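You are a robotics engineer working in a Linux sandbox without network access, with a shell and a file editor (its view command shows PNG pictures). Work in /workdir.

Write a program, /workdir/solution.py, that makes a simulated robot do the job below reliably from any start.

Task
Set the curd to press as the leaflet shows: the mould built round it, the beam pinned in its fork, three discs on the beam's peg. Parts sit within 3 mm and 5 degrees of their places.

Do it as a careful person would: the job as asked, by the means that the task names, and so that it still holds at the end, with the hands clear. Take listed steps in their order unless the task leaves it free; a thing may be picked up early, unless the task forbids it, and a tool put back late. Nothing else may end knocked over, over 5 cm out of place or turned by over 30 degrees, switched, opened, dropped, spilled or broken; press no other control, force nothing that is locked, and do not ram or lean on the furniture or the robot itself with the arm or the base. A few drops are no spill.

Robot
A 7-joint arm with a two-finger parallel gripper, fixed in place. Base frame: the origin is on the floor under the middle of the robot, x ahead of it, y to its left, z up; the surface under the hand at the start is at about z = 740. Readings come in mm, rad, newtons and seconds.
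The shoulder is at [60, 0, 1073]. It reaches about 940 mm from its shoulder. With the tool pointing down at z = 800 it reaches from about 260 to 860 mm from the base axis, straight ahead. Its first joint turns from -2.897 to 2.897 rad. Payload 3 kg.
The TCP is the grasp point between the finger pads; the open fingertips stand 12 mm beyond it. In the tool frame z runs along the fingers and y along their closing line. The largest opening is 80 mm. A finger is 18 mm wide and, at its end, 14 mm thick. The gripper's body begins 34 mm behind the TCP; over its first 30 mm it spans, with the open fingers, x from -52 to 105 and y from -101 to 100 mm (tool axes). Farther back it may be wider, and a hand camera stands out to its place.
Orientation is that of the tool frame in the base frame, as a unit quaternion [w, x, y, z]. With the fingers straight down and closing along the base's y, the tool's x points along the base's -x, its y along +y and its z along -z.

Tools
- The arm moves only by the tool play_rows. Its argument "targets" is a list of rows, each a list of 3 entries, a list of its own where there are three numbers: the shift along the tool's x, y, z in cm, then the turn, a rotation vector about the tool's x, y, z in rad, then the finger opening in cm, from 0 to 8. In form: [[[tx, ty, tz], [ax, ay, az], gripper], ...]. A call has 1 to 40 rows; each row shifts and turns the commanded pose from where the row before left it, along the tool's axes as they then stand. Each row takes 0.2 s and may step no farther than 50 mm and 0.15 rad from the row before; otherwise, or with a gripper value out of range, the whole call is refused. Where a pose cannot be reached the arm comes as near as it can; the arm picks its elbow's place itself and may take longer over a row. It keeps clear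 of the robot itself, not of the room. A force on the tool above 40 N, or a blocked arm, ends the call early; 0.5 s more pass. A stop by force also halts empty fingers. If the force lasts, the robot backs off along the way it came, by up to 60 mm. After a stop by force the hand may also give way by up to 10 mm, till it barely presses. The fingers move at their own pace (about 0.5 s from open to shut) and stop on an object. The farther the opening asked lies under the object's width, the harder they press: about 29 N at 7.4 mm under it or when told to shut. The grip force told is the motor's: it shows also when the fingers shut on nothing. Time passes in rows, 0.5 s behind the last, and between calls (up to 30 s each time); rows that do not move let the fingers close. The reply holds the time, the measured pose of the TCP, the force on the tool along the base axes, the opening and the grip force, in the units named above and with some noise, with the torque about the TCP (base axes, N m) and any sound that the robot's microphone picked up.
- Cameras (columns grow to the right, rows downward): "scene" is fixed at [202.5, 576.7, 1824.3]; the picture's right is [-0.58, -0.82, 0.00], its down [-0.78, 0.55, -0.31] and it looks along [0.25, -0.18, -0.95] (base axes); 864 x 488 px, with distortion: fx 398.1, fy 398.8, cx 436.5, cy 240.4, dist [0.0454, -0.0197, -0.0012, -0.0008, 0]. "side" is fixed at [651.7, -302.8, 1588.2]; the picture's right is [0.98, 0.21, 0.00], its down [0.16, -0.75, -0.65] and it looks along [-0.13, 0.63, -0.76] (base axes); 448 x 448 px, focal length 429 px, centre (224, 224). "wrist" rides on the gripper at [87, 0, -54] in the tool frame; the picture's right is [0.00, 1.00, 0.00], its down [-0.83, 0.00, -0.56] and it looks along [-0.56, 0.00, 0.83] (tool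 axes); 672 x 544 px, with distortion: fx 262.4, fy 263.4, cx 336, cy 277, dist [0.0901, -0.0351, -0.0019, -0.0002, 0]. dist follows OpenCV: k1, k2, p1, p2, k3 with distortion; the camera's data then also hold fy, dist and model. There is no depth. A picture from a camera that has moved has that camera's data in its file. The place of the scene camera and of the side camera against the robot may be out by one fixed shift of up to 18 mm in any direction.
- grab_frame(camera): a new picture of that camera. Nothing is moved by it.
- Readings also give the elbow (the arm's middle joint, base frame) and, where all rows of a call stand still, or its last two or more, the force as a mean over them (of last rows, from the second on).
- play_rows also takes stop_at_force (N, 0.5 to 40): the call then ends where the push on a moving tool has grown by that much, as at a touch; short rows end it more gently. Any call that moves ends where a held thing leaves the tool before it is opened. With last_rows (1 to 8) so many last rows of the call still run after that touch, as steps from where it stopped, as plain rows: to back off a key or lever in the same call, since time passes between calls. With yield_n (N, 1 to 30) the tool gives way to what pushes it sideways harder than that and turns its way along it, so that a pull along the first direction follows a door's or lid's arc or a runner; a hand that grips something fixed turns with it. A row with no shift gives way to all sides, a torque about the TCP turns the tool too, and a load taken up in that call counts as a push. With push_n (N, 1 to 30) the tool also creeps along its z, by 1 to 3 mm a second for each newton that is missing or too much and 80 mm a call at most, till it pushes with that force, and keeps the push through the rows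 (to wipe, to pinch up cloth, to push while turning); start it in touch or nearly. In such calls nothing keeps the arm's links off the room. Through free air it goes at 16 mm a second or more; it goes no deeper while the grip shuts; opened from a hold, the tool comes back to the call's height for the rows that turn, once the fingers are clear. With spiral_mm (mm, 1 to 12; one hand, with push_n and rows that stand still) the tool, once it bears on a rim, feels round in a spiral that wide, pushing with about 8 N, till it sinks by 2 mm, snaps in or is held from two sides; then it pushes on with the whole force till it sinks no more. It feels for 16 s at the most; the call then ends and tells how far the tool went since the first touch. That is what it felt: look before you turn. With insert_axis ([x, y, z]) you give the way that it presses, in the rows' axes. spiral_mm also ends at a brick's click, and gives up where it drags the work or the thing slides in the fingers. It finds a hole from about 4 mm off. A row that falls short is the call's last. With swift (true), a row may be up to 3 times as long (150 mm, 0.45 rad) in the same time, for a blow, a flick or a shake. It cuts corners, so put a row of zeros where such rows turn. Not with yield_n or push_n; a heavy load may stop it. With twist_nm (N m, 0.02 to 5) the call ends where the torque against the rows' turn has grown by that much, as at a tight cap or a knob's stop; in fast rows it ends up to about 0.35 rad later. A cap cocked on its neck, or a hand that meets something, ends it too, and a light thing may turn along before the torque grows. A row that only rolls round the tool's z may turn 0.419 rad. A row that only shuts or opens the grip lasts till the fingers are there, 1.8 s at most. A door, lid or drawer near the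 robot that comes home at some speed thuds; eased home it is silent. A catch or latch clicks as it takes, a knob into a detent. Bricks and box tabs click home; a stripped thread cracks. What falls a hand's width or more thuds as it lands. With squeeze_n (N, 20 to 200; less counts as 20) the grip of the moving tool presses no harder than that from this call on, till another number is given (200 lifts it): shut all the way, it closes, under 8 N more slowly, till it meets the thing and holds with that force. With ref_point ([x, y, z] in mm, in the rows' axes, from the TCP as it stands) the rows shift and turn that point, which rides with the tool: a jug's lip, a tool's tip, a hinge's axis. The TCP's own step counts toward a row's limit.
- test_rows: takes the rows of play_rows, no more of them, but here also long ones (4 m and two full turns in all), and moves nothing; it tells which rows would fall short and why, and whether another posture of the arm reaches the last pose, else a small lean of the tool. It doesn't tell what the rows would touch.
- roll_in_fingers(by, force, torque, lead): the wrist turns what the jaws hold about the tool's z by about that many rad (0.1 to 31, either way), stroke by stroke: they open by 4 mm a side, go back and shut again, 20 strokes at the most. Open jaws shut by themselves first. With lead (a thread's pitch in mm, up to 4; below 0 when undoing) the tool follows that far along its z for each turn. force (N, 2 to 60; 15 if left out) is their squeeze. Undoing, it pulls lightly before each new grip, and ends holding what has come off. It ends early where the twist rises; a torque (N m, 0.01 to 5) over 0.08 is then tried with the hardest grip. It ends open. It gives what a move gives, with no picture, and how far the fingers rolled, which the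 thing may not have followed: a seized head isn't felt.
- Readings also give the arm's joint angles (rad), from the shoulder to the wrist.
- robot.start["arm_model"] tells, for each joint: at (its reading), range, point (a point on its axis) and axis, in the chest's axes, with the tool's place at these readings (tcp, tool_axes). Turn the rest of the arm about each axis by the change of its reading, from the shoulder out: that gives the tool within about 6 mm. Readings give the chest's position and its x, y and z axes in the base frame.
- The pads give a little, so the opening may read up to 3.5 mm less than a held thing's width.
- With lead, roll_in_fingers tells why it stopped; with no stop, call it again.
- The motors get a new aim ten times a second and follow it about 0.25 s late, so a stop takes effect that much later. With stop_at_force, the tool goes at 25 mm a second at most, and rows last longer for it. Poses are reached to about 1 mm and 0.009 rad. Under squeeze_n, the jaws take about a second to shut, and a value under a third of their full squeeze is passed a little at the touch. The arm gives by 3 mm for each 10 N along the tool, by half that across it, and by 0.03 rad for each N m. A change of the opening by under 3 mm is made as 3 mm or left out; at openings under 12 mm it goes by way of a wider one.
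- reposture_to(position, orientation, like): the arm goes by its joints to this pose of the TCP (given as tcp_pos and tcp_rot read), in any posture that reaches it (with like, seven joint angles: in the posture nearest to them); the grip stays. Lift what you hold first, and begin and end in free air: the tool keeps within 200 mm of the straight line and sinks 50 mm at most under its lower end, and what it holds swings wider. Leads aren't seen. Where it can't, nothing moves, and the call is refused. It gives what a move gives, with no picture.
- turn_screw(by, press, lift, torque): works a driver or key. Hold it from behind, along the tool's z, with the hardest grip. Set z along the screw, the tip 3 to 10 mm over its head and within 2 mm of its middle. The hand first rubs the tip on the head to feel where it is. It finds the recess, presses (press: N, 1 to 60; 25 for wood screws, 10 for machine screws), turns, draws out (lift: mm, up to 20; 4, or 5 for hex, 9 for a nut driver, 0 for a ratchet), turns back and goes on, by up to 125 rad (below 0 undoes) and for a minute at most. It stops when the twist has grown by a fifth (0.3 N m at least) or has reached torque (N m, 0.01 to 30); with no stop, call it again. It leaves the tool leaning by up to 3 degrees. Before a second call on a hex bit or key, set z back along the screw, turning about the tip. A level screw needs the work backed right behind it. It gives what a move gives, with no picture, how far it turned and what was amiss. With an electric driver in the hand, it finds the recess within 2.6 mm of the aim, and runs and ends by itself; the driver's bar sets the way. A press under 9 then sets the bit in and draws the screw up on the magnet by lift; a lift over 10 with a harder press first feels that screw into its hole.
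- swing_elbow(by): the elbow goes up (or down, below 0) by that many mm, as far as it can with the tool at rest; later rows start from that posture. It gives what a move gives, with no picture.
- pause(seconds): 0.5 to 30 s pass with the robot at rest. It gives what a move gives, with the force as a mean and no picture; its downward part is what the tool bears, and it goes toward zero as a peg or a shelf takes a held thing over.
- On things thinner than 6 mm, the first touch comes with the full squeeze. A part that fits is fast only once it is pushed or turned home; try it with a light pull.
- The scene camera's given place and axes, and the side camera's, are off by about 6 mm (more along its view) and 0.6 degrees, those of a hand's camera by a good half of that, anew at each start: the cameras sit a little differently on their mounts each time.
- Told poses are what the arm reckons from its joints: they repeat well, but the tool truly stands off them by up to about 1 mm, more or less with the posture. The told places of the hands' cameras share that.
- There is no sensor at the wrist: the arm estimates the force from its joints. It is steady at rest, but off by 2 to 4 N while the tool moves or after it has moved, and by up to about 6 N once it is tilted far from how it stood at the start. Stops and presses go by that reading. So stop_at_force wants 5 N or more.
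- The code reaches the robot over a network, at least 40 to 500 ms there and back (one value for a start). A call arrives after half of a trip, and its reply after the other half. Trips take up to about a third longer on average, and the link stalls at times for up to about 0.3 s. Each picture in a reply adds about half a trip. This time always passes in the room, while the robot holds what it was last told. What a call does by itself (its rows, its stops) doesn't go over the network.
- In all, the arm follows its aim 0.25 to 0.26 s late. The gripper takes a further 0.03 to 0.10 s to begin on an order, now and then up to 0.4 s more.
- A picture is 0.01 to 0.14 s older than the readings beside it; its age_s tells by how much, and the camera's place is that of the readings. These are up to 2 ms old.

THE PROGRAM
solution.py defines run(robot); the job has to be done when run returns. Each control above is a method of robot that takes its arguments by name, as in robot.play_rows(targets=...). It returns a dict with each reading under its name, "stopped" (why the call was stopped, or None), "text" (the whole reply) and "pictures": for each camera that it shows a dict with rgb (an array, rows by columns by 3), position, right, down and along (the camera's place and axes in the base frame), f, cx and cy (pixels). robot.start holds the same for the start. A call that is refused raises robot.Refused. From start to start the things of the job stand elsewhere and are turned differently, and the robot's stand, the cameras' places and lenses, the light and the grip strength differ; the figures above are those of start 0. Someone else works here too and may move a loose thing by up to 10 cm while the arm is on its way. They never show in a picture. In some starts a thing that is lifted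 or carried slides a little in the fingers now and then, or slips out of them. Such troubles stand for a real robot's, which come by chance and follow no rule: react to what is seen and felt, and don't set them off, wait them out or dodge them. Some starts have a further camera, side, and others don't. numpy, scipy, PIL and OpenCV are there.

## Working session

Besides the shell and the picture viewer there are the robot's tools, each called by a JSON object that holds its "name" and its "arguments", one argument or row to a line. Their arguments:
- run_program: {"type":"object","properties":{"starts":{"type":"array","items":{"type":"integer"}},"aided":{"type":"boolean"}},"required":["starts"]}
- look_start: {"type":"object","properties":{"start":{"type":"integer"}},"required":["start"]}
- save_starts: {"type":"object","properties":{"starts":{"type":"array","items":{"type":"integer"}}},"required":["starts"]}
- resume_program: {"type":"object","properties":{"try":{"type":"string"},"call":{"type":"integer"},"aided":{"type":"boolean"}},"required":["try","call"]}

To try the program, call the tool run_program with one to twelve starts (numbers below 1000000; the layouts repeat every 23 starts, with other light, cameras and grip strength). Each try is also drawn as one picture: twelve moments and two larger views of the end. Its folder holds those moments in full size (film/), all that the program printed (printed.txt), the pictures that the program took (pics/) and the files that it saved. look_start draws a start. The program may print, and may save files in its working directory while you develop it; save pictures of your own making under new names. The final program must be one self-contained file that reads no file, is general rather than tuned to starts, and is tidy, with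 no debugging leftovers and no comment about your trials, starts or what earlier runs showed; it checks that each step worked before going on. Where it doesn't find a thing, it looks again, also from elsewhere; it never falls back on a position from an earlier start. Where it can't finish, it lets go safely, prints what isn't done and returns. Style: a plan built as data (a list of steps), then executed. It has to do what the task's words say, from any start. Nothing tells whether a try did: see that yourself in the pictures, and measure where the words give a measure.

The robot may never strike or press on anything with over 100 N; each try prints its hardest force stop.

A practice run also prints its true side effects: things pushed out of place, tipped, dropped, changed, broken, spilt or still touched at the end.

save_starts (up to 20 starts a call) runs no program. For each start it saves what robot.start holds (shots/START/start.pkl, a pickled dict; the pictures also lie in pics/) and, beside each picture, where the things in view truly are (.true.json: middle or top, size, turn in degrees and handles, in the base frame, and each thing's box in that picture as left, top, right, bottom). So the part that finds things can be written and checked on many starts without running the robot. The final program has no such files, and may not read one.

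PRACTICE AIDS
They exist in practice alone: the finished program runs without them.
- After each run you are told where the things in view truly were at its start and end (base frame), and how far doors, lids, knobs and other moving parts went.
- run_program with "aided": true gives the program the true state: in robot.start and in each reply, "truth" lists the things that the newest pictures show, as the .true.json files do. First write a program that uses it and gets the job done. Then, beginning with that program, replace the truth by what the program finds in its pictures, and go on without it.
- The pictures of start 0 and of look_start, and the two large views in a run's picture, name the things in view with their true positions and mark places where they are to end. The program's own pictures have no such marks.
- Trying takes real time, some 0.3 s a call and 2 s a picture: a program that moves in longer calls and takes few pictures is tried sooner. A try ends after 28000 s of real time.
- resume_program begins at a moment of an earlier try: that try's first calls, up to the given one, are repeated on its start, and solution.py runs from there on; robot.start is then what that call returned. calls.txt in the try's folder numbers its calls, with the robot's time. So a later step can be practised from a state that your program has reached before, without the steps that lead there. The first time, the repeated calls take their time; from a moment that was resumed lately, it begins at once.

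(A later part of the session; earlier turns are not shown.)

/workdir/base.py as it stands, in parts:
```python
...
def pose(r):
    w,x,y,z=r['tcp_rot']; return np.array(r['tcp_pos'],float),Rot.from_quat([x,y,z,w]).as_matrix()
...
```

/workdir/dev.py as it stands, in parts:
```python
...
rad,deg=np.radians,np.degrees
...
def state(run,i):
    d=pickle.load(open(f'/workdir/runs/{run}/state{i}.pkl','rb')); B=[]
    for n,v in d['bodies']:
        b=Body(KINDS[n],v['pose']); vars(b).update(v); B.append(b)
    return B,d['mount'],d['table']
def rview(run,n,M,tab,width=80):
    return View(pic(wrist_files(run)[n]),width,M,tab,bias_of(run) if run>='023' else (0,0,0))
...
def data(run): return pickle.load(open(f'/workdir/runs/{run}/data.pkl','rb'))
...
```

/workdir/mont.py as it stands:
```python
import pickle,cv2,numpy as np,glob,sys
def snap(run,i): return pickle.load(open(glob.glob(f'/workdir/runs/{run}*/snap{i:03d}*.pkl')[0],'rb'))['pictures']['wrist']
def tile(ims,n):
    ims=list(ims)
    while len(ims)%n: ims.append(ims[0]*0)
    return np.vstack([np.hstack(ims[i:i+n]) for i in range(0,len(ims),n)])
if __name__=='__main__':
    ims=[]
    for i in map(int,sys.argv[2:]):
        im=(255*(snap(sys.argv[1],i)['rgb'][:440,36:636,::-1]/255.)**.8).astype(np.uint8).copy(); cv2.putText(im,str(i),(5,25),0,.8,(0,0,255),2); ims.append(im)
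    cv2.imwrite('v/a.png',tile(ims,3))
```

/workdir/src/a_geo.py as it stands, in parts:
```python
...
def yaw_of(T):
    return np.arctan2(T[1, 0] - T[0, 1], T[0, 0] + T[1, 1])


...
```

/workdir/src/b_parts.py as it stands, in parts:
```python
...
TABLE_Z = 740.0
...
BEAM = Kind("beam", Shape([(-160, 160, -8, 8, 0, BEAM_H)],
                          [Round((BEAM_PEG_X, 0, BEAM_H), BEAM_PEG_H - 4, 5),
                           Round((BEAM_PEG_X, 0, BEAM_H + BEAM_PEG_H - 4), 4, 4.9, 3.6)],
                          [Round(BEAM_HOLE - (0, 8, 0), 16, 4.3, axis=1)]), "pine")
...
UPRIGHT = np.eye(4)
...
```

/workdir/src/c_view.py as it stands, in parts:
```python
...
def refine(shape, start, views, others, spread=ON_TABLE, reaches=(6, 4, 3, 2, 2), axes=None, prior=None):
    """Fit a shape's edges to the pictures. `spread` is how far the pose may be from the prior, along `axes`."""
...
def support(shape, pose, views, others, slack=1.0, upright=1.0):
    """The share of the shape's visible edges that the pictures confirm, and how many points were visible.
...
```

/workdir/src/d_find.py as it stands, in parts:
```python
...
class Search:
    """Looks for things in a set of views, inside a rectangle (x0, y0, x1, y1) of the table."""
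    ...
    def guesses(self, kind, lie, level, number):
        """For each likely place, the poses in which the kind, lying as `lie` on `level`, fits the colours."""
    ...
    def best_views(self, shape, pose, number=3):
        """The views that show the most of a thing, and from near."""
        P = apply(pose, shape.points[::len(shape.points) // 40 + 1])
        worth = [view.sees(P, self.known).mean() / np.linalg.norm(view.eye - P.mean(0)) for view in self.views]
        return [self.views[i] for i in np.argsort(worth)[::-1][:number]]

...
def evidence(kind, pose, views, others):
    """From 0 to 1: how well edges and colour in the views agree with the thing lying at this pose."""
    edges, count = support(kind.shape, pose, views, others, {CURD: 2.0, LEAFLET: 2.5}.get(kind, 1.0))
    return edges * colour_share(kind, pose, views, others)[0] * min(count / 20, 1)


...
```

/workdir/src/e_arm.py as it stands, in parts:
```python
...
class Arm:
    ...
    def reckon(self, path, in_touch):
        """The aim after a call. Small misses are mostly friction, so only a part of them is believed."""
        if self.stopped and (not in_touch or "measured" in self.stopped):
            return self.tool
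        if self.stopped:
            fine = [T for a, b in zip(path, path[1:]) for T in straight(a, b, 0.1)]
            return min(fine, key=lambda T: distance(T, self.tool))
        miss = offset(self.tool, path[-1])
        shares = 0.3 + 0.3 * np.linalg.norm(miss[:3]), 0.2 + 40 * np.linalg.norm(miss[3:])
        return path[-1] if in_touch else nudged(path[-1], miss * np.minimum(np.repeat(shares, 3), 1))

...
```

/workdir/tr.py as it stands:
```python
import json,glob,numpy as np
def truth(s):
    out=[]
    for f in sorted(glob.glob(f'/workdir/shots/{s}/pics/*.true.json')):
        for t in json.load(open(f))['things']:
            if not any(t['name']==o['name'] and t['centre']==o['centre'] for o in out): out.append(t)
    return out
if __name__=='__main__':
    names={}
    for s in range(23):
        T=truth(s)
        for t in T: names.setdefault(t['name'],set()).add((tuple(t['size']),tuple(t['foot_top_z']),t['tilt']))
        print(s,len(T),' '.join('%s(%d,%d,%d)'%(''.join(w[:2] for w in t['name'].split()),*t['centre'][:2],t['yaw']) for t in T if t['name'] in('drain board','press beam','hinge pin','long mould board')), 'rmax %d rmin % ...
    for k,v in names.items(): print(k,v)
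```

```bash
cd /workdir; head -c 29000 src/h_job.py
```

```text
# ---------------------------------------------------------------- the plan


class Leg:
    """A stretch of a part's way in, which ends `height` mm before the part's place. Along x and y, the side by
    the fingers is dipped by `dip` (rad) and the part is shifted toward that side by `shift`. Where a rim is in
    the way, spots `grid` mm apart are tried. A `snug` leg may end at a touch, which later legs allow for.
    A `truing` leg draws the thing under the part back to where that belongs."""

    def __init__(self, height, grid=(9, 9), dip=(0, 0), shift=(0, 0), snug=False, truing=False, force=6.0):
        self.height, self.grid, self.snug, self.truing, self.force = height, grid, snug, truing, force
        self.dip, self.shift = np.array(dip), np.array(shift)

    def spots(self):
        """Where to try after a touch: the same spot, as the force reading is rough, and then round it."""
        steps = [np.arange(-int(3.3 / step), int(3.3 / step) + 1) * step for step in self.grid]
        spots = sorted(np.stack(np.meshgrid(*steps), -1).reshape(-1, 2), key=np.linalg.norm)
        return spots[:5] + spots[:21]


class Step:
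    """Bring a part of a kind to the pose `at` in the frame of the built thing of the kind `base`.
    It comes in against the z of `axes` from `rim` mm away, by its legs. `play` marks the shifts and turns
    by which it can sit off its place, and `tolerance` is how far it may (mm)."""

    def __init__(self, text, kind, base, at, rim, legs, axes=UPRIGHT, play=(1, 1, 0, 0, 0, 1), tolerance=2.3):
        self.text, self.kind, self.base, self.at, self.rim, self.legs = text, kind, base, at, rim, legs
        self.axes, self.play, self.tolerance = axes, play, tolerance

    def place(self, bodies):
        return built_from(self.base, bodies)[0].pose @ self.at

    def drift(self, bodies):
        """How far a place on the beam has swung aside with the beam."""
        base = built_from(self.base, bodies)[0]
        return ((base.pose - base.goal) @ self.at)[:3, 3] * (1, 1, 0) * (self.base is BEAM)


def corner_first(height, dip, level, grid):
    """Legs that dip one corner into an opening, slide it to the opening's corner and level the part there."""
    return [Leg(height, (2, 2), dip, (-2, -2)), Leg(height, dip=dip, shift=(1.2, 1.2), snug=True),
            Leg(level, grid, shift=(1.2, 1.2)), Leg(HOME, grid)]


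HOME = -3.5
END_FIRST = [Leg(7, (2.5, 0.5), (0.09, 0), (-1.8, 0)), Leg(7, dip=(0.09, 0), shift=(2.5, 0), snug=True),
             Leg(2.9, (0.6, 9), shift=(2.5, 0)), Leg(HOME, (0.6, 9), shift=(2.1, 0))]
SLOT_BY_SLOT = [Leg(50, (9, 0.55), (0.06, 0), (2, 0)), Leg(37, (9, 0.4), (0.06, 0)), Leg(22, (0.5, 9), (0.06, 0)),
                Leg(18, (0.5, 9)), Leg(HOME, (0.5, 0.5))]
PLAN = [
    Step("beaker into its recess", BEAKER, PRESS, flat(0, RECESS_Y, RECESS_Z), 8, [Leg(HOME, (1.6, 1.6))]),
    Step("drain board onto the plinth", DRAIN, PRESS, flat(0, 0, PLINTH_Z), 16,
         corner_first(10.5, (0.06, 0.08), 2, (1.1, 1.1))),
    *(Step(f"short board into the {side} groove", SHORT, DRAIN, flat(x, 0, GROOVE_Z, np.pi / 2), 21, END_FIRST,
           play=0) for side, x in (("inner", -GROOVE_X), ("outer", GROOVE_X))),
    Step("curd between the boards", CURD, DRAIN, flat(0, 0, FLOOR_Z), 60, [Leg(HOME, (1.5, 9))]),
    *(Step(f"long board onto the {side} slots", LONG, DRAIN, flat(0, y, FLOOR_Z), 62, SLOT_BY_SLOT, play=0)
      for side, y in (("far", SLOT_Y), ("near", -SLOT_Y))),
    Step("pressing board onto the curd", LID, DRAIN, flat(0, 0, FLOOR_Z + CURD_H), 22,
         corner_first(17.5, (0.075, 0.12), 10, (1.0, 1.0))),
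    Step("pressing peg into its socket", PEG, LID, flat(0, 0, LID_H - SPIGOT_H), 13, [Leg(HOME, (1.4, 1.4))],
         play=0),
    Step("beam into the fork", BEAM, PRESS, frame(HINGE - BEAM_HOLE), 31, [Leg(20, (9, 0.7)), Leg(-1)], tolerance=1.7),
    Step("hinge pin through fork and beam", PIN, PRESS, frame(HINGE - FORK_HALF * Y), PIN_SHANK,
         [Leg(22, (1.5, 1.5), force=12), Leg(-5, force=26)], axes=frame(rot=np.pi / 2 * X), play=0),
    *(Step(f"disc {i + 1} onto the beam's peg", DISC, BEAM, flat(BEAM_PEG_X, 0, BEAM_H + i * DISC_H),
           BEAM_PEG_H - i * DISC_H, [Leg(9, (1.5, 1.5)), Leg(HOME, (1.5, 1.5), truing=True)],
           play=(1, 1, 1, 0, 0, 0), tolerance=2.5) for i in range(3)),
]
PARK = Step("onto the table", None, PRESS, UPRIGHT, 6, [Leg(HOME, snug=True)] * 2)


# ---------------------------------------------------------------- carrying it out

GENTLE = (BEAKER, CURD)
AWKWARD = 4.0
TRIES = 10
PLAIN = 0.9
IN_HAND = (0.4, 0.4, 0.4, 0.004, 0.004, 0.004)
CREPT = (1.5, 0.4, 1.5, 0.004, 0.01, 0.004)
SLID = (4.0, 0.5, 4.0, 0.004, 0.08, 0.004)
IN_PLACE = (3.0, 3.0, 2.0, 0.03, 0.03, 0.04)
TIPS = [frame(3 * UP, 0.05 * axis) for axis in (X, -X, Y, -Y)] + [frame(7 * UP)]


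def lie_of(body):
    """The index of the lie that a part is nearest to."""
    return int(np.argmax([max(T[2, :3] @ lie[2, :3] for T in alike(body.kind, body.pose)) for lie in LIES[body.kind]]))


def hold_score(kind, pose, view, slack=1.5):
    """How well a view confirms a held part's pose, mostly by the edges that a slide between the pads would shift."""
    share, count = support(kind.shape, pose, [view], [], slack + 1.5 * (kind is CURD), upright=0.25)
    return share * count / (count + 8) + 0.3 * colour_share(kind, pose, [view], [])[0]


def slides(pose, tool):
    """The poses to which a held part may have sagged and swung between the pads."""
    across = unit(np.cross(tool[:3, 1], UP))
    for sag, aside, turn in product(range(-3, 28, 3), (0, -4, 4), np.arange(-0.72, 0.73, 0.06)):
        yield shifted(tool @ frame(rot=turn * Y) @ inv(tool) @ pose, aside * across - sag * UP)


def seat_in_hand(kind, pose, view, far):
    """(score, pose) of a held part: as it was, crept a little or, if `far`, slid. The less it moved, the likelier."""
    def worth(fit):
        moved = np.linalg.norm(apply(fit - pose, kind.shape.centre)) + 40 * np.linalg.norm(offset(fit, pose)[3:])
        return hold_score(kind, fit, view) - min(0.03 * moved, 0.15 + 0.005 * moved)

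    best = refine(kind.shape, pose, [view], [], IN_HAND, (3, 2, 2), view.tool)
    if hold_score(kind, best, view) < PLAIN:
        starts = [shifted(pose, by * view.pose[:3, 1]) for by in (-3.6, -2.4, -1.2, 0, 1.2, 2.4)]
        best = max([best] + [refine(kind.shape, T, [view], [], CREPT, (4, 3, 2, 2), view.tool, pose) for T in starts],
                   key=worth)
    if far and hold_score(kind, best, view) < PLAIN:
        starts = sorted(slides(pose, view.tool), key=lambda T: -hold_score(kind, T, view, 4))[:12]
        best = max([best] + [refine(kind.shape, T, [view], [], SLID, axes=view.tool) for T in starts], key=worth)
    return hold_score(kind, best, view), best


def sits(body, pose, tolerance, turn):
    """Whether a pose is within a tolerance (mm) and a turn (rad) of a part's goal."""
    spot = BEAM_HOLE if body.kind is BEAM else body.shape.centre
    miss = (apply(pose, spot) - apply(body.goal, spot)) * (1, 1, 0.7)
    return np.linalg.norm(miss) < tolerance and np.linalg.norm(offset(pose, body.goal)[3:]) < turn


class Job:
    """Carries out steps. `part` is the thing being reached for, `origin` where it was taken from,
    and `glance` the last view of it in the hand with how plain that was."""

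    def __init__(self, robot):
        self.room, self.part, self.origin, self.glance = Room(robot), None, None, None
        self.arm, self.planner = self.room.arm, self.room.planner

    # ---- choosing what to do

    def undone(self, steps):
        return [step for step in steps if all(body.built is not step for body in self.room.bodies)]

    def direct(self, step, bodies):
        """The part and the move that take a step most easily; the move has no grip if none does."""
        goal, options = step.place(bodies), []
        run_up = (goal @ step.axes)[:3, 2] * step.rim * (step.axes is not UPRIGHT)
        for body in bodies:
            if body.kind is step.kind and not body.built:
                limit = min((move.cost for _, move in options), default=np.inf)
                move = self.planner.transfer(body.kind, body.pose, [goal], without(bodies, body), run_up, limit)
                options.append((body, move))
        if not options:
            raise Trouble(f"the {step.kind.name} is not to be seen")
        return min(options, key=lambda option: (option[1].grip is None, option[1].cost))

    def parking(self, body, lie):
        """Poses on free parts of the table in which a part can wait."""
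        bodies = self.room.others(body)
        bodies += [Body(BEAM, bodies[0].pose @ frame(HINGE - BEAM_HOLE))]
        radius = np.linalg.norm(apply(lie, body.shape.points - body.shape.centre)[:, :2] - lie[:2, 3], axis=1).max()
        centred = shifted(lie, -apply(lie, body.shape.centre) * (1, 1, 0))
        turns = np.linspace(0, 2 * np.pi, 1 if body.kind.round and abs(lie[2, 2]) > 0.99 else 12, endpoint=False)
        return [flat(*spot, turn) @ centred for spot in self.room.free_spots(radius, bodies, body.middle) for turn in turns]

    def detour(self, body, limit=np.inf):
        """The best move of a part to a handy place on the table: turned toward upright, or ready for that turn."""
        kind, others, lie = body.kind, self.room.others(body), lie_of(body)
        turned = self.parking(body, LIES[kind][int(lie > 1)])
        move = self.planner.transfer(kind, body.pose, turned, others, limit=limit)
        if move.grip or lie == 0:
            return move
        ready = (T for T in self.parking(body, LIES[kind][lie]) if self.planner.transfer(kind, T, turned, others).grip)
        return self.planner.transfer(kind, body.pose, list(islice(ready, 3)), others, limit=limit)

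    def in_the_way(self):
        """Parts that the growing press would make hard to get at, with how hard."""
        future = {Body(body.kind, body.pose, body.built): body for body in self.room.bodies}
        bodies, hard = list(future), []
        for step in PLAN:
            body, move = self.direct(step, bodies)
            if move.cost > AWKWARD:
                hard.append((future[body], move.cost))
            bodies = without(bodies, body) + [Body(body.kind, step.place(bodies), step)]
        return hard

    # ---- handling

    def measure(self, body, views):
        """Fit a loose part anew, provided that the newest picture still shows it there or cannot show it."""
        others = self.room.others(body)
        if support(body.shape, body.pose, views[-1:], others)[1] < 20:
            return
        score, pose = best_fit(body.kind, beside(body.pose, 4), views[-1:], others)
        if score < 0.45:
            raise Trouble(f"the {body.kind.name} is not where it was")
        same = [view for view in views if evidence(body.kind, pose, [view], others) > 0.7 * score]
        body.pose = refine(body.shape, pose, same, others, reaches=(3, 2, 2), prior=body.pose)

    def reach(self, body, tool, opening):
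        """Look at a part from above and go down to a tool pose at it; tells where that pose has turned out to be."""
        room, arm, views = self.room, self.arm, []
        self.part, hold = body, inv(body.pose) @ tool
        P = apply(body.pose, body.shape.points) - tool[:3, 3]
        over = P[np.linalg.norm(P[:, :2], axis=1) < 55, 2].max(initial=-4) + 24
        room.travel(raised(tool, over + 60))
        arm.grip(opening)
        for height in (over + 60, over):
            arm.move(raised(body.pose @ hold, height), within=2.0)
            views.append(room.look())
            self.measure(body, views)
        target = body.pose @ hold
        arm.move(raised(target, over - 6))
        if not any(arm.feel(target, 3.0, pace=3.0, force=7.0) for _ in range(2)):
            raise Trouble(f"the fingers met something beside the {body.kind.name}")
        return target

    def take(self, body, move):
        """Grip a part and draw it out."""
        room, arm = self.room, self.arm
        body.pose = self.origin = move.source
        target = self.reach(body, move.pick, move.opening)
        arm.grip(0, squeeze_n=20 if body.kind in GENTLE else 200)
        if not move.grip.width - 4 < arm.width < move.grip.width + 3:
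            raise Trouble(f"the fingers did not get the {body.kind.name}")
        room.held, body.holder, body.built, arm.held_width = body, None, None, arm.width
        room.in_hand = frame((inv(arm.tool) @ target)[:3, 3] * (1, 0, 1)) @ inv(move.grip.pose)
        self.part, self.glance = None, (None, 1.0)
        self.draw_out()

    def draw_out(self):
        """Free the held part: the pin comes out of the fork along its axis, all else upward."""
        room, arm = self.room, self.arm
        pose, hinge = arm.tool @ room.in_hand, room.bodies[0].pose @ frame(HINGE)
        if room.held.kind is PIN and distance(pose, hinge) < FORK_HALF + PIN_SHANK + 3:
            arm.move(shifted(arm.aim, -(PIN_SHANK + 8) * hinge[:3, 1]), pace=3, within=3.0)
        arm.move(raised(arm.aim, 20), pace=5, within=3.0)

    def fetch(self, body):
        """Carry the curd out of a corner with the fingers askew on it; tells whether there was a way."""
        room, arm = self.room, self.arm
        move = self.planner.clasp(body, self.parking(body, LIES[CURD][lie_of(body)]), room.others(body))
        if move.grip:
            body.pose = self.origin = move.source
            self.reach(body, move.pick, move.opening)
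            arm.grip(0, squeeze_n=20)
            room.held, room.in_hand, arm.held_width = body, inv(move.grip.pose), CURD_H
            self.draw_out()
            room.travel(raised(move.goal @ move.grip.pose, 20))
            arm.feel(raised(arm.aim, -25), 0, pace=2.0)
            self.let_go()
            self.find_again(body)
        return bool(move.grip)

    def drag(self, body):
        """Slide a part that cannot be gripped to where it can, with the shut fingertips on top of it."""
        room, arm, self.part = self.room, self.arm, body
        tool, shift = self.planner.drag(body, room.others(body), lambda pose: room.on_table(pose[:3, 3], 40))
        if tool is None:
            raise Trouble(f"there is no way to grip the {body.kind.name}")
        arm.feel(raised(self.reach(body, raised(tool, 4), 0), -10), 0, force=5.0)
        pressed = raised(arm.tool, -3.5)
        arm.play([pressed] * 2)
        arm.play(straight(pressed, shifted(pressed, shift), 4), stop_at_force=14)
        body.pose = shifted(body.pose, (arm.tool - pressed)[:3, 3] * (1, 1, 0))
        self.rise()
        self.find_again(body)

    def find_again(self, body):
        self.part = None
        self.room.lose(body)
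        self.room.find_lost()

    def check_hand(self, view):
        """See how the part sits between the fingers; tells whether that is plain, or as plain as it gets."""
        room, body = self.room, self.room.held
        (before, clarity), (score, pose) = self.glance, seat_in_hand(body.kind, body.pose, view, False)
        if score < PLAIN and before:
            score, pose = seat_in_hand(body.kind, body.pose, Still([before, view]), True)
        body.pose, room.in_hand, self.glance = pose, inv(view.tool) @ pose, (view, score)
        return score > min(PLAIN, clarity - 0.1)

    def carry(self, target):
        """Take the held part to above a tool pose, with a look at it before and after the way across."""
        room, arm = self.room, self.arm
        for end in (lambda: arm.aim, target):
            room.travel(self.planner.clear_above(end(), *room.setting()))
            for _ in range(3):
                if self.check_hand(room.look()):
                    break
                arm.move(raised(arm.aim, 20), within=3.0)

    def set_down(self, step, entry, goal):
        """Bring the held part before its place, line it up by sight, and feel it in."""
        room, arm, seat, taken = self.room, self.arm, inv(entry) @ goal, self.room.in_hand
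        sides = np.where((seat @ inv(room.in_hand))[:2, 3] >= 0, 1, -1)

        def tool_at(leg, height, aside):
            dip = sides * leg.dip
            motion = frame((*(sides * leg.shift + aside), height), (-dip[1], dip[0], 0))
            return inv(room.skew) @ entry @ motion @ seat @ inv(room.in_hand)

        def position():
            return (inv(entry) @ room.skew @ arm.tool @ room.in_hand @ inv(seat))[:3, 3]

        def go_in():
            aside = np.zeros(2)
            for leg in step.legs:
                near = 1.8 - min(leg.height, 0)
                aside = aside - leg.truing * step.drift(room.bodies) @ entry[:3, :2]
                spots, centre, depth = [], aside, np.inf
                while not arm.feel(tool_at(leg, leg.height, aside), 0.5 if leg.snug else near, force=leg.force):
                    if leg.snug:
                        aside = np.where(leg.shift, position()[:2] - sides * leg.shift, aside)
                        break
                    if position()[2] < depth - 2.5:
                        spots, centre, depth = leg.spots(), aside, position()[2]
                    if not spots:
                        return False
                    aside, above = centre + spots.pop(0), position()[2] + 2.5
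                    arm.follow([shifted(arm.aim, 2.5 * entry[:3, 2]), tool_at(leg, above, aside)])
            return True

        def before_place(height):
            slid = np.linalg.norm(offset(room.in_hand, taken) * (1, 1, 1, 60, 60, 60)) > 4
            if slid and np.isinf(self.planner.cost(goal @ inv(room.in_hand), arm.width + PLAY, room.others(room.held))):
                raise Trouble(f"the {room.held.kind.name} has slid too far in the fingers")
            return tool_at(step.legs[0], step.rim + height, (0, 0))

        room.skew = np.eye(4)
        self.carry(lambda: raised(before_place(10), 20))
        for _ in range(3):
            for height in (10, 25, 8, 25, 8):
                arm.move(before_place(height), pace=10)
                view = room.look()
                plain = self.check_hand(view if step is PARK else room.anchor(view, step.base))
                if plain and distance(arm.tool, before_place(height)) < 1.5:
                    break
            arm.move(before_place(4), within=0.6)
            if go_in():
                return
            arm.move(shifted(arm.aim, (step.rim + 25 - position()[2]) * entry[:3, 2]), pace=3, within=3.0)
            self.glance = (room.look(), 1.0)
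        raise Trouble(f"the {room.held.kind.name} does not go in")

    def let_go(self):
        room, arm, body = self.room, self.arm, self.room.held
        body.pose, room.held, self.part = room.skew @ arm.tool @ room.in_hand, None, body
        arm.grip(arm.width + 2 * PLAY + 1)
        self.rise()
        self.part = None

    def rise(self):
        """Take the empty hand up until it has room to open, and open it."""
        self.arm.move(self.planner.clear_above(raised(self.arm.aim, 30), 80, self.room.bodies), pace=7, within=3.0)
        self.arm.grip(80)

    def park(self, goal):
        self.set_down(PARK, flat(*goal[:2, 3], TABLE_Z), goal)
        self.room.held.parked = True
        self.let_go()

    def put_aside(self, body, limit=np.inf):
        """Bring a part to where it is easier to take; tells whether there was a way within the limit."""
        move = self.detour(body, limit)
        if move.grip:
            self.take(body, move)
            self.park(move.goal)
        elif np.isinf(limit) and not (body.kind is CURD and self.fetch(body)):
            self.drag(body)
        return bool(move.grip) or np.isinf(limit)

    # ---- checking

    def judge(self, body, views):
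        """Fit a part near its goal: whether it is to be seen there at all, and its pose."""
        others = self.room.others(body)
        if body.built:
            share, count = support(body.shape, body.pose, views, others, 2.0)
            if count < 100 or share > 0.75:
                return True, body.pose
        starts = beside(body.goal, 3)[:5] + [body.pose] + [body.goal @ tip for tip in TIPS]
        score, pose = best_fit(body.kind, starts, views, others, IN_PLACE)
        return score > (0.2 if body.built else 0.5), pose

    def inspect(self, step, body):
        """See that a part has come to sit in its place, and that what was built before still does."""
        room, middle = self.room, apply(body.goal, BEAM_HOLE if body.kind is BEAM else body.shape.centre)
        doubtful = dict.fromkeys([part for part in room.bodies[1:] if part.built] + [body])
        base = PRESS if step.base is BEAM else step.base
        views = [room.anchor(room.look(), base)]
        for turns in ((1.5, 0), (-1.3, 2.9)):
            views += [room.anchor(view, base) for view in room.look_at(middle, turns, 190, (0.7, 0.45, 0.9, 0.2))]
            room.follow_lever(views)
            for part in list(doubtful):
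                seen, pose = doubtful[part] = self.judge(part, views)
                if seen and part.built and sits(part, pose, part.built.tolerance + 1, 0.08):
                    del doubtful[part]
                elif seen and part is body and sits(part, pose, step.tolerance, 0.06):
                    del doubtful[part]
                    body.pose = nudged(body.goal, offset(pose, body.goal) * step.play)
                    body.built, room.bodies = step, room.others(body) + [body]
            if not doubtful:
                return
        for part, (seen, pose) in doubtful.items():
            part.built, part.pose = None, pose
            if not seen:
                room.lose(part)
        room.find_lost()

    # ---- going through the plan

    def attempt(self, step):
        """Take a step, or do what has to come before it."""
        room, goal = self.room, step.place(self.room.bodies)
        body, move = self.direct(step, room.bodies)
        loose = [other for other in room.others(body) if other.kind in GRIPS and other.built not in PLAN[:PLAN.index(step)]]
        over = [other for other in loose if lies_over(other, body.shape, goal) or lies_over(other, *body)]
        if over:
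            later = [other for other in loose if other.built]
            self.put_aside(later[-1] if later else max(over, key=lambda other: other.middle[2]))
            return
        awkward = not move.grip or move.cost > AWKWARD + 2 and not body.parked
        if awkward and self.put_aside(body, move.cost - 2):
            return
        self.take(body, move)
        self.set_down(step, goal @ step.axes, move.goal)
        self.let_go()
        body.goal = shifted(move.goal, -step.drift(room.bodies))
        self.inspect(step, body)

    def advance(self, steps):
        """Work on the first of the steps that is not done; tells whether all are."""
        for step in self.undone(steps)[:1]:
            self.attempt(step)
        return not self.undone(steps)

    def make_way(self):
        """Move aside the parts that would be hard to get at later; tells whether none is left to move."""
        moved = [self.put_aside(body, cost - 1.5) and np.isinf(cost)
                 for body, cost in self.in_the_way() if lie_of(body) == 0 and not body.holder]
        return not any(moved)

    def put_down(self):
        """Set the held part on the table: upright if the hand can do that, else turned as it is, else back."""
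        room, body = self.room, self.room.held
        self.draw_out()
        grip, as_it_is = Grip(inv(room.in_hand), self.arm.width, 0), frame(rot=(self.arm.tool @ room.in_hand)[:3, :3])
        for lie in (*LIES[body.kind], raised(as_it_is, -lowest(body.shape, as_it_is))):
            cost, goal = self.planner.put(body.kind, grip, self.parking(body, lie), room.others(body))
            if np.isfinite(cost):
                return self.park(goal)
        self.park(self.origin)

    def free_hand(self):
        """Put down what is still held, and take the hand clear."""
        room, arm = self.room, self.arm
        if room.held and arm.width > arm.held_width - 3.5:
            return self.put_down()
        if room.held:
            self.part, room.held.pose, room.held = room.held, arm.tool @ room.in_hand, None
        arm.grip(arm.opening or (arm.width > 3) * (arm.width + 2 * PLAY))
        self.rise()

    def recover(self):
        """After trouble: free the hand and find again what may have been moved."""
        room = self.room
        self.free_hand()
        if not self.part:
            return room.find_lost()
        holder = self.part.holder
        moved = holder and evidence(holder.kind, holder.pose, [room.look()], room.others(holder)) < 0.3
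        self.find_again(holder if moved else self.part)

    def insist(self, action, *args):
        """Repeat an action until it says that it is done, recovering from troubles; else tells what is wrong."""
        reason, troubled = "it does not come to sit right", False
        for _ in range(TRIES):
            try:
                if troubled:
                    self.recover()
                troubled = False
                if action(*args):
                    return None
            except (Trouble, self.room.robot.Refused) as trouble:
                reason, troubled = str(trouble), True
        with suppress(Trouble, self.room.robot.Refused):
            self.free_hand()
        return reason


def run(robot):
    job = Job(robot)
    reason = job.insist(job.room.survey)
    if not reason:
        job.insist(job.make_way)
    for count in range(len(PLAN)):
        reason = reason or job.insist(job.advance, PLAN[:count + 1])
    if reason:
        print(f"Stopped: {reason}. Not done: " + "; ".join(step.text for step in job.undone(PLAN)) + ".")
    else:
        print("The curd is set to press.")
```

```bash
cd /workdir; cat dev.py; cat dbg.py; cat mk.sh lg.sh; ls; ls runs | tail -30
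```

```text
import sys,pickle,glob,json,time,os
for f in sorted(glob.glob('/workdir/src/[a-h]_*.py')): exec(compile(open(f).read(),f,'exec'))
from mont import tile
from tr import truth
rad,deg=np.radians,np.degrees
np.set_printoptions(suppress=True,linewidth=170)
def survey_views(s): return [View(pickle.load(open(f,'rb'))['pictures']['wrist'],80) for f in sorted(glob.glob(f'/workdir/runs/011_start{s}/snap*.pkl'))]
KN={'whey beaker':(BEAKER,0,0),'drain board':(DRAIN,0,11.4),'short mould board':(SHORT,0,0),'long mould board':(LONG,0,0),'curd bundle':(CURD,0,0),'pressing board':(LID,0,0),'pressing peg':(PEG,0,0),'press beam':(BEAM,0,0),'hinge pin':(PIN,0,-14),'iron disc':(DISC,0,0)}
def true_bodies(T):
    B=[]
    for t in T:
        if t['name'] in KN:
            k,dx,dy=KN[t['name']]; B.append(Body(k,flat(*t['centre'][:2],762 if k is PIN else t['foot_top_z'][0],rad(t['yaw']))@flat(dx,dy,0)))
    bs=[b for b in B if b.kind in(SHORT,LONG)]; B.append(Body(RACK,flat(*np.mean([b.pose[:2,3] for b in bs],0),740,yaw_of(bs[0].pose))))
    B.append(Body(REST,[b for b in B if b.kind is PIN][0].pose@inv(CRADLE)))
    return B
def draw(v,bodies,k=2,only=None,gamma=.75):
    im=cv2.resize((255*(v.rgb[:,:,::-1]/255)**gamma).astype(np.uint8),None,fx=k,fy=k,interpolation=cv2.INTER_CUBIC)
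    for sh,T in (bodies if only is None else only):
        P,t,l=sh.edges(apply(inv(T),v.eye))[:3]; P=apply(T,P); ok=v.sees(P,bodies)
        for u in v.project(P[ok]): cv2.circle(im,tuple(np.round(((u+.5)*k-.5)*16).astype(int)),12,(0,255,0),-1,cv2.LINE_AA,4)
    return im
KINDS={k.name:k for k in (PRESS,BEAKER,DRAIN,SHORT,LONG,CURD,LID,PEG,BEAM,PIN,DISC,RACK,REST,LEAFLET)}
def world(s):
    W,M=pickle.load(open(f'/workdir/v/world{s}.pkl','rb')); return [Body(KINDS[n],T) for n,T in W],M
def pic(f):
    d=json.load(open(f[:-4]+'.json')); d=d.get('camera',d) if isinstance(d.get('camera'),dict) else d
    d['rgb']=cv2.imread(f)[:,:,::-1]; return d
def wrist_files(run): return sorted(glob.glob(f'/workdir/runs/{run}/pics/*wrist.png'),key=lambda f:int(os.path.basename(f).split('_')[0]))
def run_views(run,M=None,width=80):
    V=[View(pic(f),width,M) for f in wrist_files(run)[1:]]
    tab=table_colour(V[:10])
    for v in V: v.table=tab
    return V
def state(run,i):
    d=pickle.load(open(f'/workdir/runs/{run}/state{i}.pkl','rb')); B=[]
    for n,v in d['bodies']:
        b=Body(KINDS[n],v['pose']); vars(b).update(v); B.append(b)
    return B,d['mount'],d['table']
def rview(run,n,M,tab,width=80):
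    return View(pic(wrist_files(run)[n]),width,M,tab,bias_of(run) if run>='023' else (0,0,0))
import functools,re
@functools.cache
def bias_of(run):
    F=wrist_files(run); W=[]; last=None
    for l in open(f'/workdir/runs/{run}/log.txt'):
        m=re.search(r'-> \[([^\]]*)\] F',l)
        if m: last=np.array(m.group(1).split(),float)
        m=re.search(r'picture (\d+)',l)
        if m and last is not None and len(W)<60: W.append((told_pose(json.load(open(F[int(m.group(1))][:-4]+'.json')))@inv(CAMERA))[:3,3]-last)
    return np.median(W,0)
def anchored(v,B,without=()):
    press=B[0].pose; parts=[b for b in B if b.built and b not in without]
    seen=refine(Group(parts,press),press,[v],[b for b in B if b not in parts],ANCHOR,(4,3,2,2)); v.correct(press@inv(seen)); return v
def crop(im,v,P,half,k):
    c=((v.project(np.asarray(P,float))+.5)*k).astype(int); im=cv2.copyMakeBorder(im,half,half,half,half,cv2.BORDER_CONSTANT); return im[c[1]:c[1]+2*half,c[0]:c[0]+2*half]
def data(run): return pickle.load(open(f'/workdir/runs/{run}/data.pkl','rb'))
def scene_of(run,d):
    B=[Body(KINDS[n],T,built) for n,T,built in d['bodies']]; v=rview(run,d['pic'],d['mount'],d['table'],d['width'])
    if 'skew' in d: v.correct(d['skew'])
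    return B,B[d['body']],v
def label(im,t): cv2.putText(im,t,(4,16),0,.5,(0,255,255),1,cv2.LINE_AA); return im


# ======================= dev only
import pickle, os, sys, traceback, time
np.set_printoptions(suppress=True, linewidth=200, precision=2)
CFG = dict(resume=None, steps=None, max=800)
KINDS = {k.name: k for k in (PRESS, BEAKER, DRAIN, SHORT, LONG, CURD, LID, PEG, BEAM, PIN, DISC, RACK, REST, LEAFLET)}
LOG = open('log.txt', 'w')
def log(*a): print(*a, file=LOG, flush=True)
def p6(v): return '(%.1f %.1f %.1f | %.1f %.1f %.1f)' % (*v[:3], *np.degrees(v[3:]))
def pT(T): return '[%.1f %.1f %.1f yaw %.1f tilt %.1f]' % (*T[:3, 3], np.degrees(yaw_of(T)), np.degrees(np.arccos(np.clip(abs(T[2, 2]), 0, 1))))
class Proxy:
    def __init__(s, r, start, n=0): s.r, s.start, s.n, s.Refused, s.last, s.pics = r, start, n, r.Refused, r.start, 0
    seen, truth = [], []
    def watch(s, rep):
        T = s.truth = rep.get('truth') or []
        for t in T['things'] if isinstance(T, dict) else T:
            key = (t['name'], t['centre'], t['yaw'], t['tilt'])
            if not any(k[0] == key[0] and np.abs(np.subtract(k[1], key[1])).max() < 1.5 for k in s.seen):
                s.seen.append(key)
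                if s.n > 50: log('    TRUTH', *key)
    def __getattr__(s, name):
        def call(**k):
            try: rep = getattr(s.r, name)(**k)
            except s.r.Refused as e:
                s.n += 1; log('   #%d %s REFUSED %s' % (s.n, name, e)); raise
            s.n += 1
            if s.n > CFG['max']: raise KeyError('too many calls')
            if 'tcp_pos' in rep: s.last = rep
            o = {a: (np.round(b, 2).tolist() if a == 'insert_axis' else b) for a, b in k.items() if a != 'targets'}
            if name == 'grab_frame': s.pics += 1; log('   #%d picture %d' % (s.n, s.pics)); s.watch(rep)
            elif 'tcp_pos' in rep:
                extra = {a: b for a, b in rep.items() if a not in ('t', 'tcp_pos', 'tcp_rot', 'force', 'moment', 'grip_width', 'grasp_force', 'joint angles', 'elbow', 'chest position', 'chest axes', 'pictures', 'text', 'truth', 'mean force', "joints allow a turn about the tool's z of") and b}
                log('   #%d t%.0f %s %s %s -> %s F%s w%.1f g%.0f %s' % (s.n, rep.get('t', 0), name[:4], len(k.get('targets', [])), o or '', np.array(rep['tcp_pos']), np.array(rep['force']), rep['grip_width'], rep['grasp_force'], str(extra.get('stopped') or extra).replace('the commanded pose', 'cp').replace('the force on the tool', 'F').replace("changed by as much as was asked; cp now lies on the row's line, as far along as the tool got", '')[:330] if extra else ''))
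            return rep
        return call
def trace(cls, name, after=None):
    f = getattr(cls, name)
    def g(self, *a, **k):
        log(' >' + name, *[x.kind.name if isinstance(x, Body) else x.name if isinstance(x, Kind) else '' for x in a])
        r = f(self, *a, **k)
        if after: log(' <' + name, after(self, r, *a))
        return r
    setattr(cls, name, g)
def enc(R, k, v):
    if k == 'holder': return R.bodies.index(v) if v in R.bodies else None
    if k == 'built' and v in PLAN: return ('step', PLAN.index(v))
    return v
def dump(job, name):
    R = job.room
    pickle.dump(dict(bodies=[(b.kind.name, {k: enc(R, k, v) for k, v in vars(b).items() if k not in ('kind', 'shape')}) for b in R.bodies], rim=R.rim, biases=R.biases, mount=R.mount, table=R.table, n=R.robot.n,
                     start={k: v for k, v in R.robot.start.items() if k != 'truth'}), open(name, 'wb'))
def load(robot, f):
    d = pickle.load(open(f, 'rb'))
    job = Job(Proxy(robot, d['start'], d['n'])); R = job.room
    for n, v in d['bodies']:
        b = Body(KINDS[n], v['pose']); vars(b).update(v); R.bodies.append(b)
        if isinstance(b.built, tuple): b.built = PLAN[b.built[1]]
    for b in R.bodies: b.holder = None if b.holder is None else R.bodies[b.holder]
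    R.biases = d.get('biases', []); R.mount, R.table, R.rim = d['mount'], d['table'], d['rim']; R.arm.read(robot.start); R.arm.aim = R.arm.tool; R.arm.opening = min(80, R.arm.width)
    return job
def inB(R, T): return inv(R.bodies[0].pose) @ T
#!/bin/sh
# usage: mk.sh [run step [laststep]]  -> dev build
cd /workdir
if [ -n "$1" ] && [ "$1" != "-" ]; then echo "CFG['resume']=('/workdir/runs/$1/state$2.pkl',$2)" > /tmp/cfg.py; python3 -c "import pickle;print('call',pickle.load(open('/workdir/runs/$1/state$2.pkl','rb'))['n'])"; else : > /tmp/cfg.py; fi
[ -n "$3" ] && echo "CFG['steps']=$3" >> /tmp/cfg.py
./build.sh dbg.py traces.py /tmp/cfg.py
#!/bin/sh
# lg.sh run fromstep tostep [raw]
f=/workdir/runs/$1/log.txt
sed -n "/^STEP $2 /,/^STEP $3 /p" $f | if [ -z "$4" ]; then grep -v '^   #' | grep -v '>measure\|>set_down\|>let_go\|>inspect\|clamp' | awk '/feel False/{n++; if(n<=3||n%10==0)print; next}{n=0;print}'; else sed "s/{'stop_at_force': \([0-9]*\)[.0]*}/S\1/; s/stopped in row/stop/"; fi | cut -c1-${W:-150}
base.py
build.sh
cam.py
collect.py
cstat.py
dbg.py
dev.py
ed.py
hset.py
leaf.py
lg.sh
meas.pkl
meas.py
meas2.pkl
meas2.py
mk.sh
mont.py
pics
py
runs
shots
solution.py
src
start0
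t_find.py
t_map.py
t_plan.py
t_seq.py
t_state.py
t_stops.py
tr.py
traces.py
v
018_start9
019_start2
019_start3
019_start6
019_start7
019_start8
020_start5
021_start10
021_start16
021_start5
022_start16
022_start9
023_start10
023_start12
023_start13
023_start5
023_start6
023_start9
024_start10
024_start24
024_start25
024_start26
024_start30
024_start31
024_start34
024_start40
024_start41
024_start44
024_start45
024_start5
```

```bash
cd /workdir; cat traces.py; cat /tmp/cal.py; ls runs/024_start45; head -60 runs/024_start45/log.txt | cut -c1-260
```

```text
def mv(m): return 'none' if not m.grip else 'cost %.1f grip %s lean %.0f open %.1f' % (m.cost, m.grip.pose[:3, 3], np.degrees(np.arcsin(m.pick[2, 0])), m.opening)
_d = Job.direct
def d_(self, step, bodies):
    r = _d(self, step, bodies)
    if bodies is self.room.bodies: log(' direct', mv(r[1]))
    return r
Job.direct = d_
trace(Job, 'detour', lambda j, r, b, *a: '%s %s %s' % (b.kind.name, mv(r), r.grip and pT(r.goal)))
trace(Job, 'in_the_way', lambda j, r: [(b.kind.name, round(c, 1)) for b, c in r])
trace(Job, 'measure', lambda j, r, b, v: '%s ev %.2f' % (pT(b.pose), evidence(b.kind, b.pose, v[-1:], j.room.others(b))))
trace(Planner, 'clasp', lambda s, r, *a: mv(r)); trace(Job, 'take'); trace(Job, 'set_down'); trace(Job, 'let_go'); trace(Job, 'drag'); trace(Job, 'put_down')
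trace(Room, 'find', lambda R, r, *a: '%s %s' % (r, pT(R.bodies[-1].pose)))
trace(Search, 'fallen', lambda s, r, k, p: '%.2f %s' % (r[0], r[1] is not None and pT(r[1])))
trace(Planner, 'drag', lambda s, r, *a: r[0] is not None and '%s %s' % (pT(r[0]), r[1]))
_ch = Job.check_hand
def ch(self, view):
    R = self.room; before = R.in_hand; had = self.glance[0]
    view.pic = R.robot.pics
    note('hand', self, R.held, skew=R.skew, glance=had and getattr(had, 'pic', R.robot.pics - 1)); r = _ch(self, view)
    d = offset(R.in_hand, before)
    log(' check_hand %s %.2f still %.2f change %s skew@tool %s' % (r, hold_score(R.held.kind, R.held.pose, view), self.glance[1], p6(d), p6(offset(R.skew @ self.arm.tool, self.arm.tool))))
    if np.linalg.norm(d * (1, 1, 1, 60, 60, 60)) > 3: EVENTS.append('%d:slid %.0f/%.0f' % (CUR[0], np.linalg.norm(d[:3]), np.degrees(np.linalg.norm(d[3:]))))
    return r
Job.check_hand = ch
_feel = Arm.feel
def feel(self, target, near, **k):
    r = _feel(self, target, near, **k); R = JOB[0].room
    if R.held: T = inB(R, R.skew @ self.tool @ R.in_hand); log('  feel', r, 'part', pT(T))
    return r
Arm.feel = feel
def t_init(self, text):
    Exception.__init__(self, text); log(' TROUBLE', text); EVENTS.append('%d:%s' % (CUR[0], text[:40]))
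Trouble.__init__ = t_init
trace(Job, 'recover')
CUR, DATA = [-1], []
def note(what, job, body, **more):
    R = job.room; T = R.robot.truth
    DATA.append(dict(what=what, step=CUR[0], pic=R.robot.pics, body=R.bodies.index(body), bodies=[(b.kind.name, b.pose, bool(b.built)) for b in R.bodies], mount=R.mount, table=R.table, in_hand=R.in_hand, width=job.arm.width, truth=T, **more))
    pickle.dump(DATA, open('data.pkl', 'wb'))
_in = Job.inspect
def ins(self, step, body):
    note('inspect', self, body, goal=body.goal); was = [b for b in self.room.bodies if b.built] + [body]; r = _in(self, step, body)
    for b in was:
        if not b.built: EVENTS.append('%d:unbuilt %s' % (CUR[0], b.kind.name))
    return r
Job.inspect = ins
_j = Job.judge
def judge(self, body, views):
    r = _j(self, body, views)
    if r[1] is not body.pose: log('  judge', body.kind.name, bool(body.built), r[0], 'ev %.2f' % evidence(body.kind, r[1], views, self.room.others(body)), 'miss', p6(offset(r[1], body.goal)), 'views', len(views))
    return r
Job.judge = judge
trace(Job, 'inspect', lambda j, r, st, b: 'built %s' % bool(b.built))
JOB, EVENTS = [], []
def run(robot):
    i, reason = -1, None
    try:
        if CFG['resume']: job = load(robot, CFG['resume'][0]); first = CFG['resume'][1]; JOB.append(job)
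        else:
            job = Job(Proxy(robot, robot.start)); JOB.append(job); reason = job.insist(job.room.survey); first = -1
            log('SURVEY', [(b.kind.name[:5]) for b in job.room.bodies], 'lost', [l[0].name for l in job.room.lost])
        if first < 0: dump(job, 'state-1.pkl'); job.insist(job.make_way)
        for i, step in enumerate(PLAN):
            if i < first or (CFG['steps'] and i >= CFG['steps']): continue
            CUR[0] = i; dump(job, 'state%d.pkl' % i); log('STEP', i, step.text, 'after call', job.room.robot.n)
            reason = job.insist(job.advance, PLAN[:i + 1])
            if reason: break
        dump(job, 'state14.pkl')
        print('STOPPED %d %s' % (i, reason) if reason else 'DONE', EVENTS[:12]); log('STOPPED' if reason else 'DONE', reason, EVENTS)
    except Exception:
        log(traceback.format_exc()); print('FAILED step', i, EVENTS[:6], traceback.format_exc()[-160:]); log('FAILED', i, EVENTS)
from dev import *
part=int(sys.argv[1]); rng=np.random.default_rng(part); runs=sorted(os.path.basename(r) for r in glob.glob('runs/02[34]_*'))[part::2]
for run in runs:
    F=wrist_files(run); b=bias_of(run); out=[]; t0=time.time()
    for k in range(3):
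        E=frame(rng.normal(0,3,3),rng.normal(0,.007,3)) if k else np.eye(4)
        V=[View(pic(f),80,None,None,b) for f in F[1:11]]; tab=table_colour(V)
        for v in V: v.table=tab; v.told=v.told@E; v.set_mount(np.eye(4))
        eyes=np.array([v.eye[:2] for v in V]); S=Search(V,(*(eyes.min(0)-450),*(eyes.max(0)+450)),[]); r=[]
        for s,T in S.candidates(PRESS,number=2):
            P,M=calibrate(PRESS.shape,T,V,[],np.eye(4)); e=evidence(PRESS,P,V,[]); r.append('%.2f>%.2f'%(s,e))
            if e>.6: break
        out.append(' '.join(r)+' (%.0fmm %.1f)'%(np.linalg.norm(M[:3,3]),deg(np.linalg.norm(rotvec(M)))))
    print(run,'%.0fs'%(time.time()-t0),' | '.join(out),flush=True)
calls.txt
data.pkl
film
film.png
log.txt
pics
printed.txt
solution.py
state-1.pkl
state0.pkl
state1.pkl
state10.pkl
state2.pkl
state3.pkl
state4.pkl
state5.pkl
state6.pkl
state7.pkl
state8.pkl
state9.pkl
   #1 t1 play 3  -> [ 208.5  402.5 1115.3] F[0. 0. 0.] w79.9 g0 
   #2 t7 play 24  -> [  54.7  589.2 1063.3] F[ 0.8 -2.2 -0.4] w79.9 g0 
   #3 picture 1
   #4 t10 play 12  -> [ 268.6  550.6 1062.7] F[ 1.2 -0.6  0.3] w79.9 g0 
   #5 picture 2
   #6 t14 play 12  -> [ 453.9  436.4 1062.4] F[ 1.7 -1.4 -0.2] w79.9 g0 
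   #7 picture 3
   #8 t17 play 12  -> [ 586.   265.2 1063.1] F[ 0.6  0.  -0.7] w79.9 g0 
   #9 picture 4
   #10 t20 play 12  -> [ 646.2   56.1 1062.8] F[-0.5 -0.9  0.1] w79.9 g0 
   #11 t21 swin 0 {'by': 200} -> [ 646.2   56.2 1062.8] F[-0.5 -0.9  0.3] w79.9 g0 {'out of reach, approached as far as the arm can': 'row 1'}
   #12 picture 5
   #13 t27 play 22  -> [ 672.6   99.8 1046.3] F[ 2.9 -0.7 -1.6] w79.9 g0 
   #14 picture 6
   #15 t30 play 12  -> [ 595.   316.2 1045.9] F[ 2.1 -2.  -2.2] w79.9 g0 
   #16 picture 7
   #17 t33 play 12  -> [ 444.5  489.1 1046.5] F[ 3.1 -1.2  0.4] w79.9 g0 
   #18 picture 8
   #19 t37 play 12  -> [ 240.9  594.7 1046.6] F[ 2.7 -0.3 -0.1] w79.9 g0 
   #20 picture 9
   #21 t40 play 12  -> [  12.9  620.  1047.8] F[ 2.2 -0.1 -0.9] w79.9 g0 
   #22 picture 10
   #23 t54 play 22  -> [487.9 499.1 972.7] F[ 0.4 -0.7  0.6] w79.9 g0 
   #24 picture 11
   #25 t59 play 18  -> [485.  448.5 972.2] F[ 2.1 -1.6 -0.3] w79.9 g0 
   #26 picture 12
   #27 t63 play 18  -> [431.  445.5 972.6] F[ 1.7 -2.6  1.4] w79.9 g0 
   #28 picture 13
   #29 t68 play 17  -> [420.7 492.2 973. ] F[ 1.3 -0.3 -0.2] w79.9 g0 
   #30 picture 14
SURVEY ['press', 'leafl', 'beam', 'drain', 'board', 'short', 'short', 'long ', 'long ', 'pin r', 'hinge', 'press', 'curd', 'beake', 'disc', 'disc', 'disc', 'press'] lost []
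 >in_the_way
 <in_the_way [('disc', inf)]
 >detour disc 
 <detour disc none None
 >drag disc
 >drag disc  
 <drag [579.0 604.2 769.7 yaw 22.4 tilt 18.9] [ 22.86 -55.48   0.  ]
   #31 t107 play 40  -> [580.1 603.3 973.1] F[ 0.6 -1.7  0.1] w79.9 g0 
   #32 t109 play 7  -> [578.4 605.2 853.8] F[ 1.3 -1.8 -0.5] w79.9 g0 
   #33 t110 swin 0 {'by': 200} -> [578.7 605.1 853.6] F[ 0.9 -1.6 -0.4] w79.9 g0 {'out of reach, approached as far as the arm can': 'row 1'}
   #34 t112 play 3  -> [578.6 605.1 853.6] F[ 0.9 -1.7 -0.4] w0.0 g24 
   #35 t113 play 2  -> [578.9 604.6 853.9] F[ 0.2 -1.5 -0.2] w0.0 g24 
   #36 picture 15
 >measure disc 
 <measure [583.6 597.4 740.1 yaw 0.0 tilt 0.0] ev 0.92
   #37 t115 play 5  -> [579.9 606.1 793.3] F[-0.7 -0.2  0.6] w0.0 g24 
   #38 picture 16
 >measure disc 
 <measure [583.9 597.7 739.9 yaw -0.0 tilt 0.0] ev 0.86
   #39 t116 play 2  -> [580.3 606.3 787.7] F[ 0.4 -1.3 -0.9] w0.0 g24 
   #40 t118 play 5 {'stop_at_force': 7.0} -> [580.  606.6 773.2] F[ 0.1 -2.5 -0.2] w0.0 g24 
   #41 t120 play 11 {'stop_at_force': 5.0} -> [580.6 606.5 767.7] F[-0.6 -2.7 -0.4] w0.0 g24 stopped in row 9: F 
   #42 t121 play 2  -> [580.9 606.8 767.7] F[-1.8 -3.8  4.2] w0.0 g24 
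   #43 t125 play 15 {'stop_at_force': 14} -> [604.3 551.8 767.8] F[ 0.7 -0.4  9.3] w0.0 g24 
   #44 t129 play 17  -> [603.4 550.8 865.5] F[-0.6 -1.7 -1.5] w0.0 g24 
   #45 t130 play 2  -> [603.2 551.1 869.2] F[ 1.1 -0.3  1.1] w0.0 g24 
   #46 t132 play 3  -> [603.3 551.2 869.2] F[ 1.1 -0.2  1.1] w79.7 g0 
 >find disc  
   #47 t136 play 15  -> [625.6 554.6 969.9] F[ 0.6 -0.8 -0.2] w79.7 g0 
```

```bash
cd /workdir; cat tr.py; cat > /tmp/bm.py <<'E'
from dev import *
run=sys.argv[1]
B,M,tab=state(run,-1); V=[rview(run,n,M,tab) for n in range(1,15)]
eyes=np.array([v.eye[:2] for v in V]); S=Search(V,(*(eyes.min(0)-450),*(eyes.max(0)+450)),B[:2])
T=[t for t in data(run)[0]['truth'] if 'beam' in t['name']]; print(T)
print('believed',B[2].pose[:3,3],deg(yaw_of(B[2].pose)))
for poses in S.guesses(BEAM,UPRIGHT,TABLE_Z,3):
    views=S.best_views(BEAM.shape,poses[0]); print('place',[V.index(v) for v in views])
    for p in poses:
        f=refine(BEAM.shape,p,views,S.known)
        print(p[:3,3].round(1),round(deg(yaw_of(p)),1),'sup %.2f'%support(BEAM.shape,p,views[:2],S.known,2.5)[0],'->',f[:3,3].round(1),round(deg(yaw_of(f)),1),'ev %.2f'%evidence(BEAM,f,views,S.known))
E
./py /tmp/bm.py 024_start45; head -c 1500 runs/024_start45/printed.txt; ls runs/024_start45/pics | head
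```

```text
import json,glob,numpy as np
def truth(s):
    out=[]
    for f in sorted(glob.glob(f'/workdir/shots/{s}/pics/*.true.json')):
        for t in json.load(open(f))['things']:
            if not any(t['name']==o['name'] and t['centre']==o['centre'] for o in out): out.append(t)
    return out
if __name__=='__main__':
    names={}
    for s in range(23):
        T=truth(s)
        for t in T: names.setdefault(t['name'],set()).add((tuple(t['size']),tuple(t['foot_top_z']),t['tilt']))
        print(s,len(T),' '.join('%s(%d,%d,%d)'%(''.join(w[:2] for w in t['name'].split()),*t['centre'][:2],t['yaw']) for t in T if t['name'] in('drain board','press beam','hinge pin','long mould board')), 'rmax %d rmin %d'%(max(np.hypot(*t['centre'][:2]) for t in T),min(np.hypot(*t['centre'][:2]) for t in T)))
    for k,v in names.items(): print(k,v)
[{'name': 'press beam', 'centre': [350.0, 337.0, 774.0], 'size': [320.0, 16.0, 69.0], 'yaw': -44.0, 'tilt': 0, 'foot_top_z': [740.0, 809.0]}]
believed [350.88572792 335.33846889 740.63925303] 135.6027774779172
place [12, 13, 11]
[351.1 333.4 740. ] 135.0 sup 0.83 -> [351.  334.6 740.3] 135.6 ev 0.75
[351.1 333.4 740. ] -45.0 sup 0.87 -> [350.1 335.4 740.2] -44.4 ev 0.82
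place [12, 1, 2]
[283.6 400.9 740. ] 135.0 sup 0.64 -> [279.6 404.4 740. ] 135.7 ev 0.37
[281.1 400.9 740. ] 137.6 sup 0.56 -> [283.  399.9 740. ] 136.8 ev 0.22
[283.6 400.9 740. ] -45.0 sup 0.65 -> [283.  401.1 740. ] -44.3 ev 0.45
[281.1 400.9 740. ] -42.4 sup 0.57 -> [281.  401.8 740. ] -43.1 ev 0.24
place [12, 3, 13]
[418.6 265.9 740. ] 135.0 sup 0.65 -> [419.1 267.6 739.9] 135.4 ev 0.41
[421.1 265.9 740. ] 137.6 sup 0.54 -> [420.3 266.7 740. ] 136.8 ev 0.25
[418.6 265.9 740. ] -45.0 sup 0.65 -> [420.8 266.3 739.9] -44.4 ev 0.40
[423.6 265.9 740. ] -42.4 sup 0.62 -> [421.4 266.9 740. ] -43.3 ev 0.26
FAILED step 10 ['9:unbuilt beam', '9:unbuilt beam', '9:the fingers met something beside the bea', '10:slid 1/5', '10:slid 2/5', '10:the hinge pin has slid too far in the fi'] ne 2078, in call
    if s.n > CFG['max']: raise KeyError('too many calls')
                         ^^^^^^^^^^^^^^^^^^^^^^^^^^^^^^^^
KeyError: 'too many calls'

000_scene.json
000_scene.png
000_side.json
000_side.png
000_wrist.json
000_wrist.png
004_wrist.json
004_wrist.png
006_wrist.json
006_wrist.png
```

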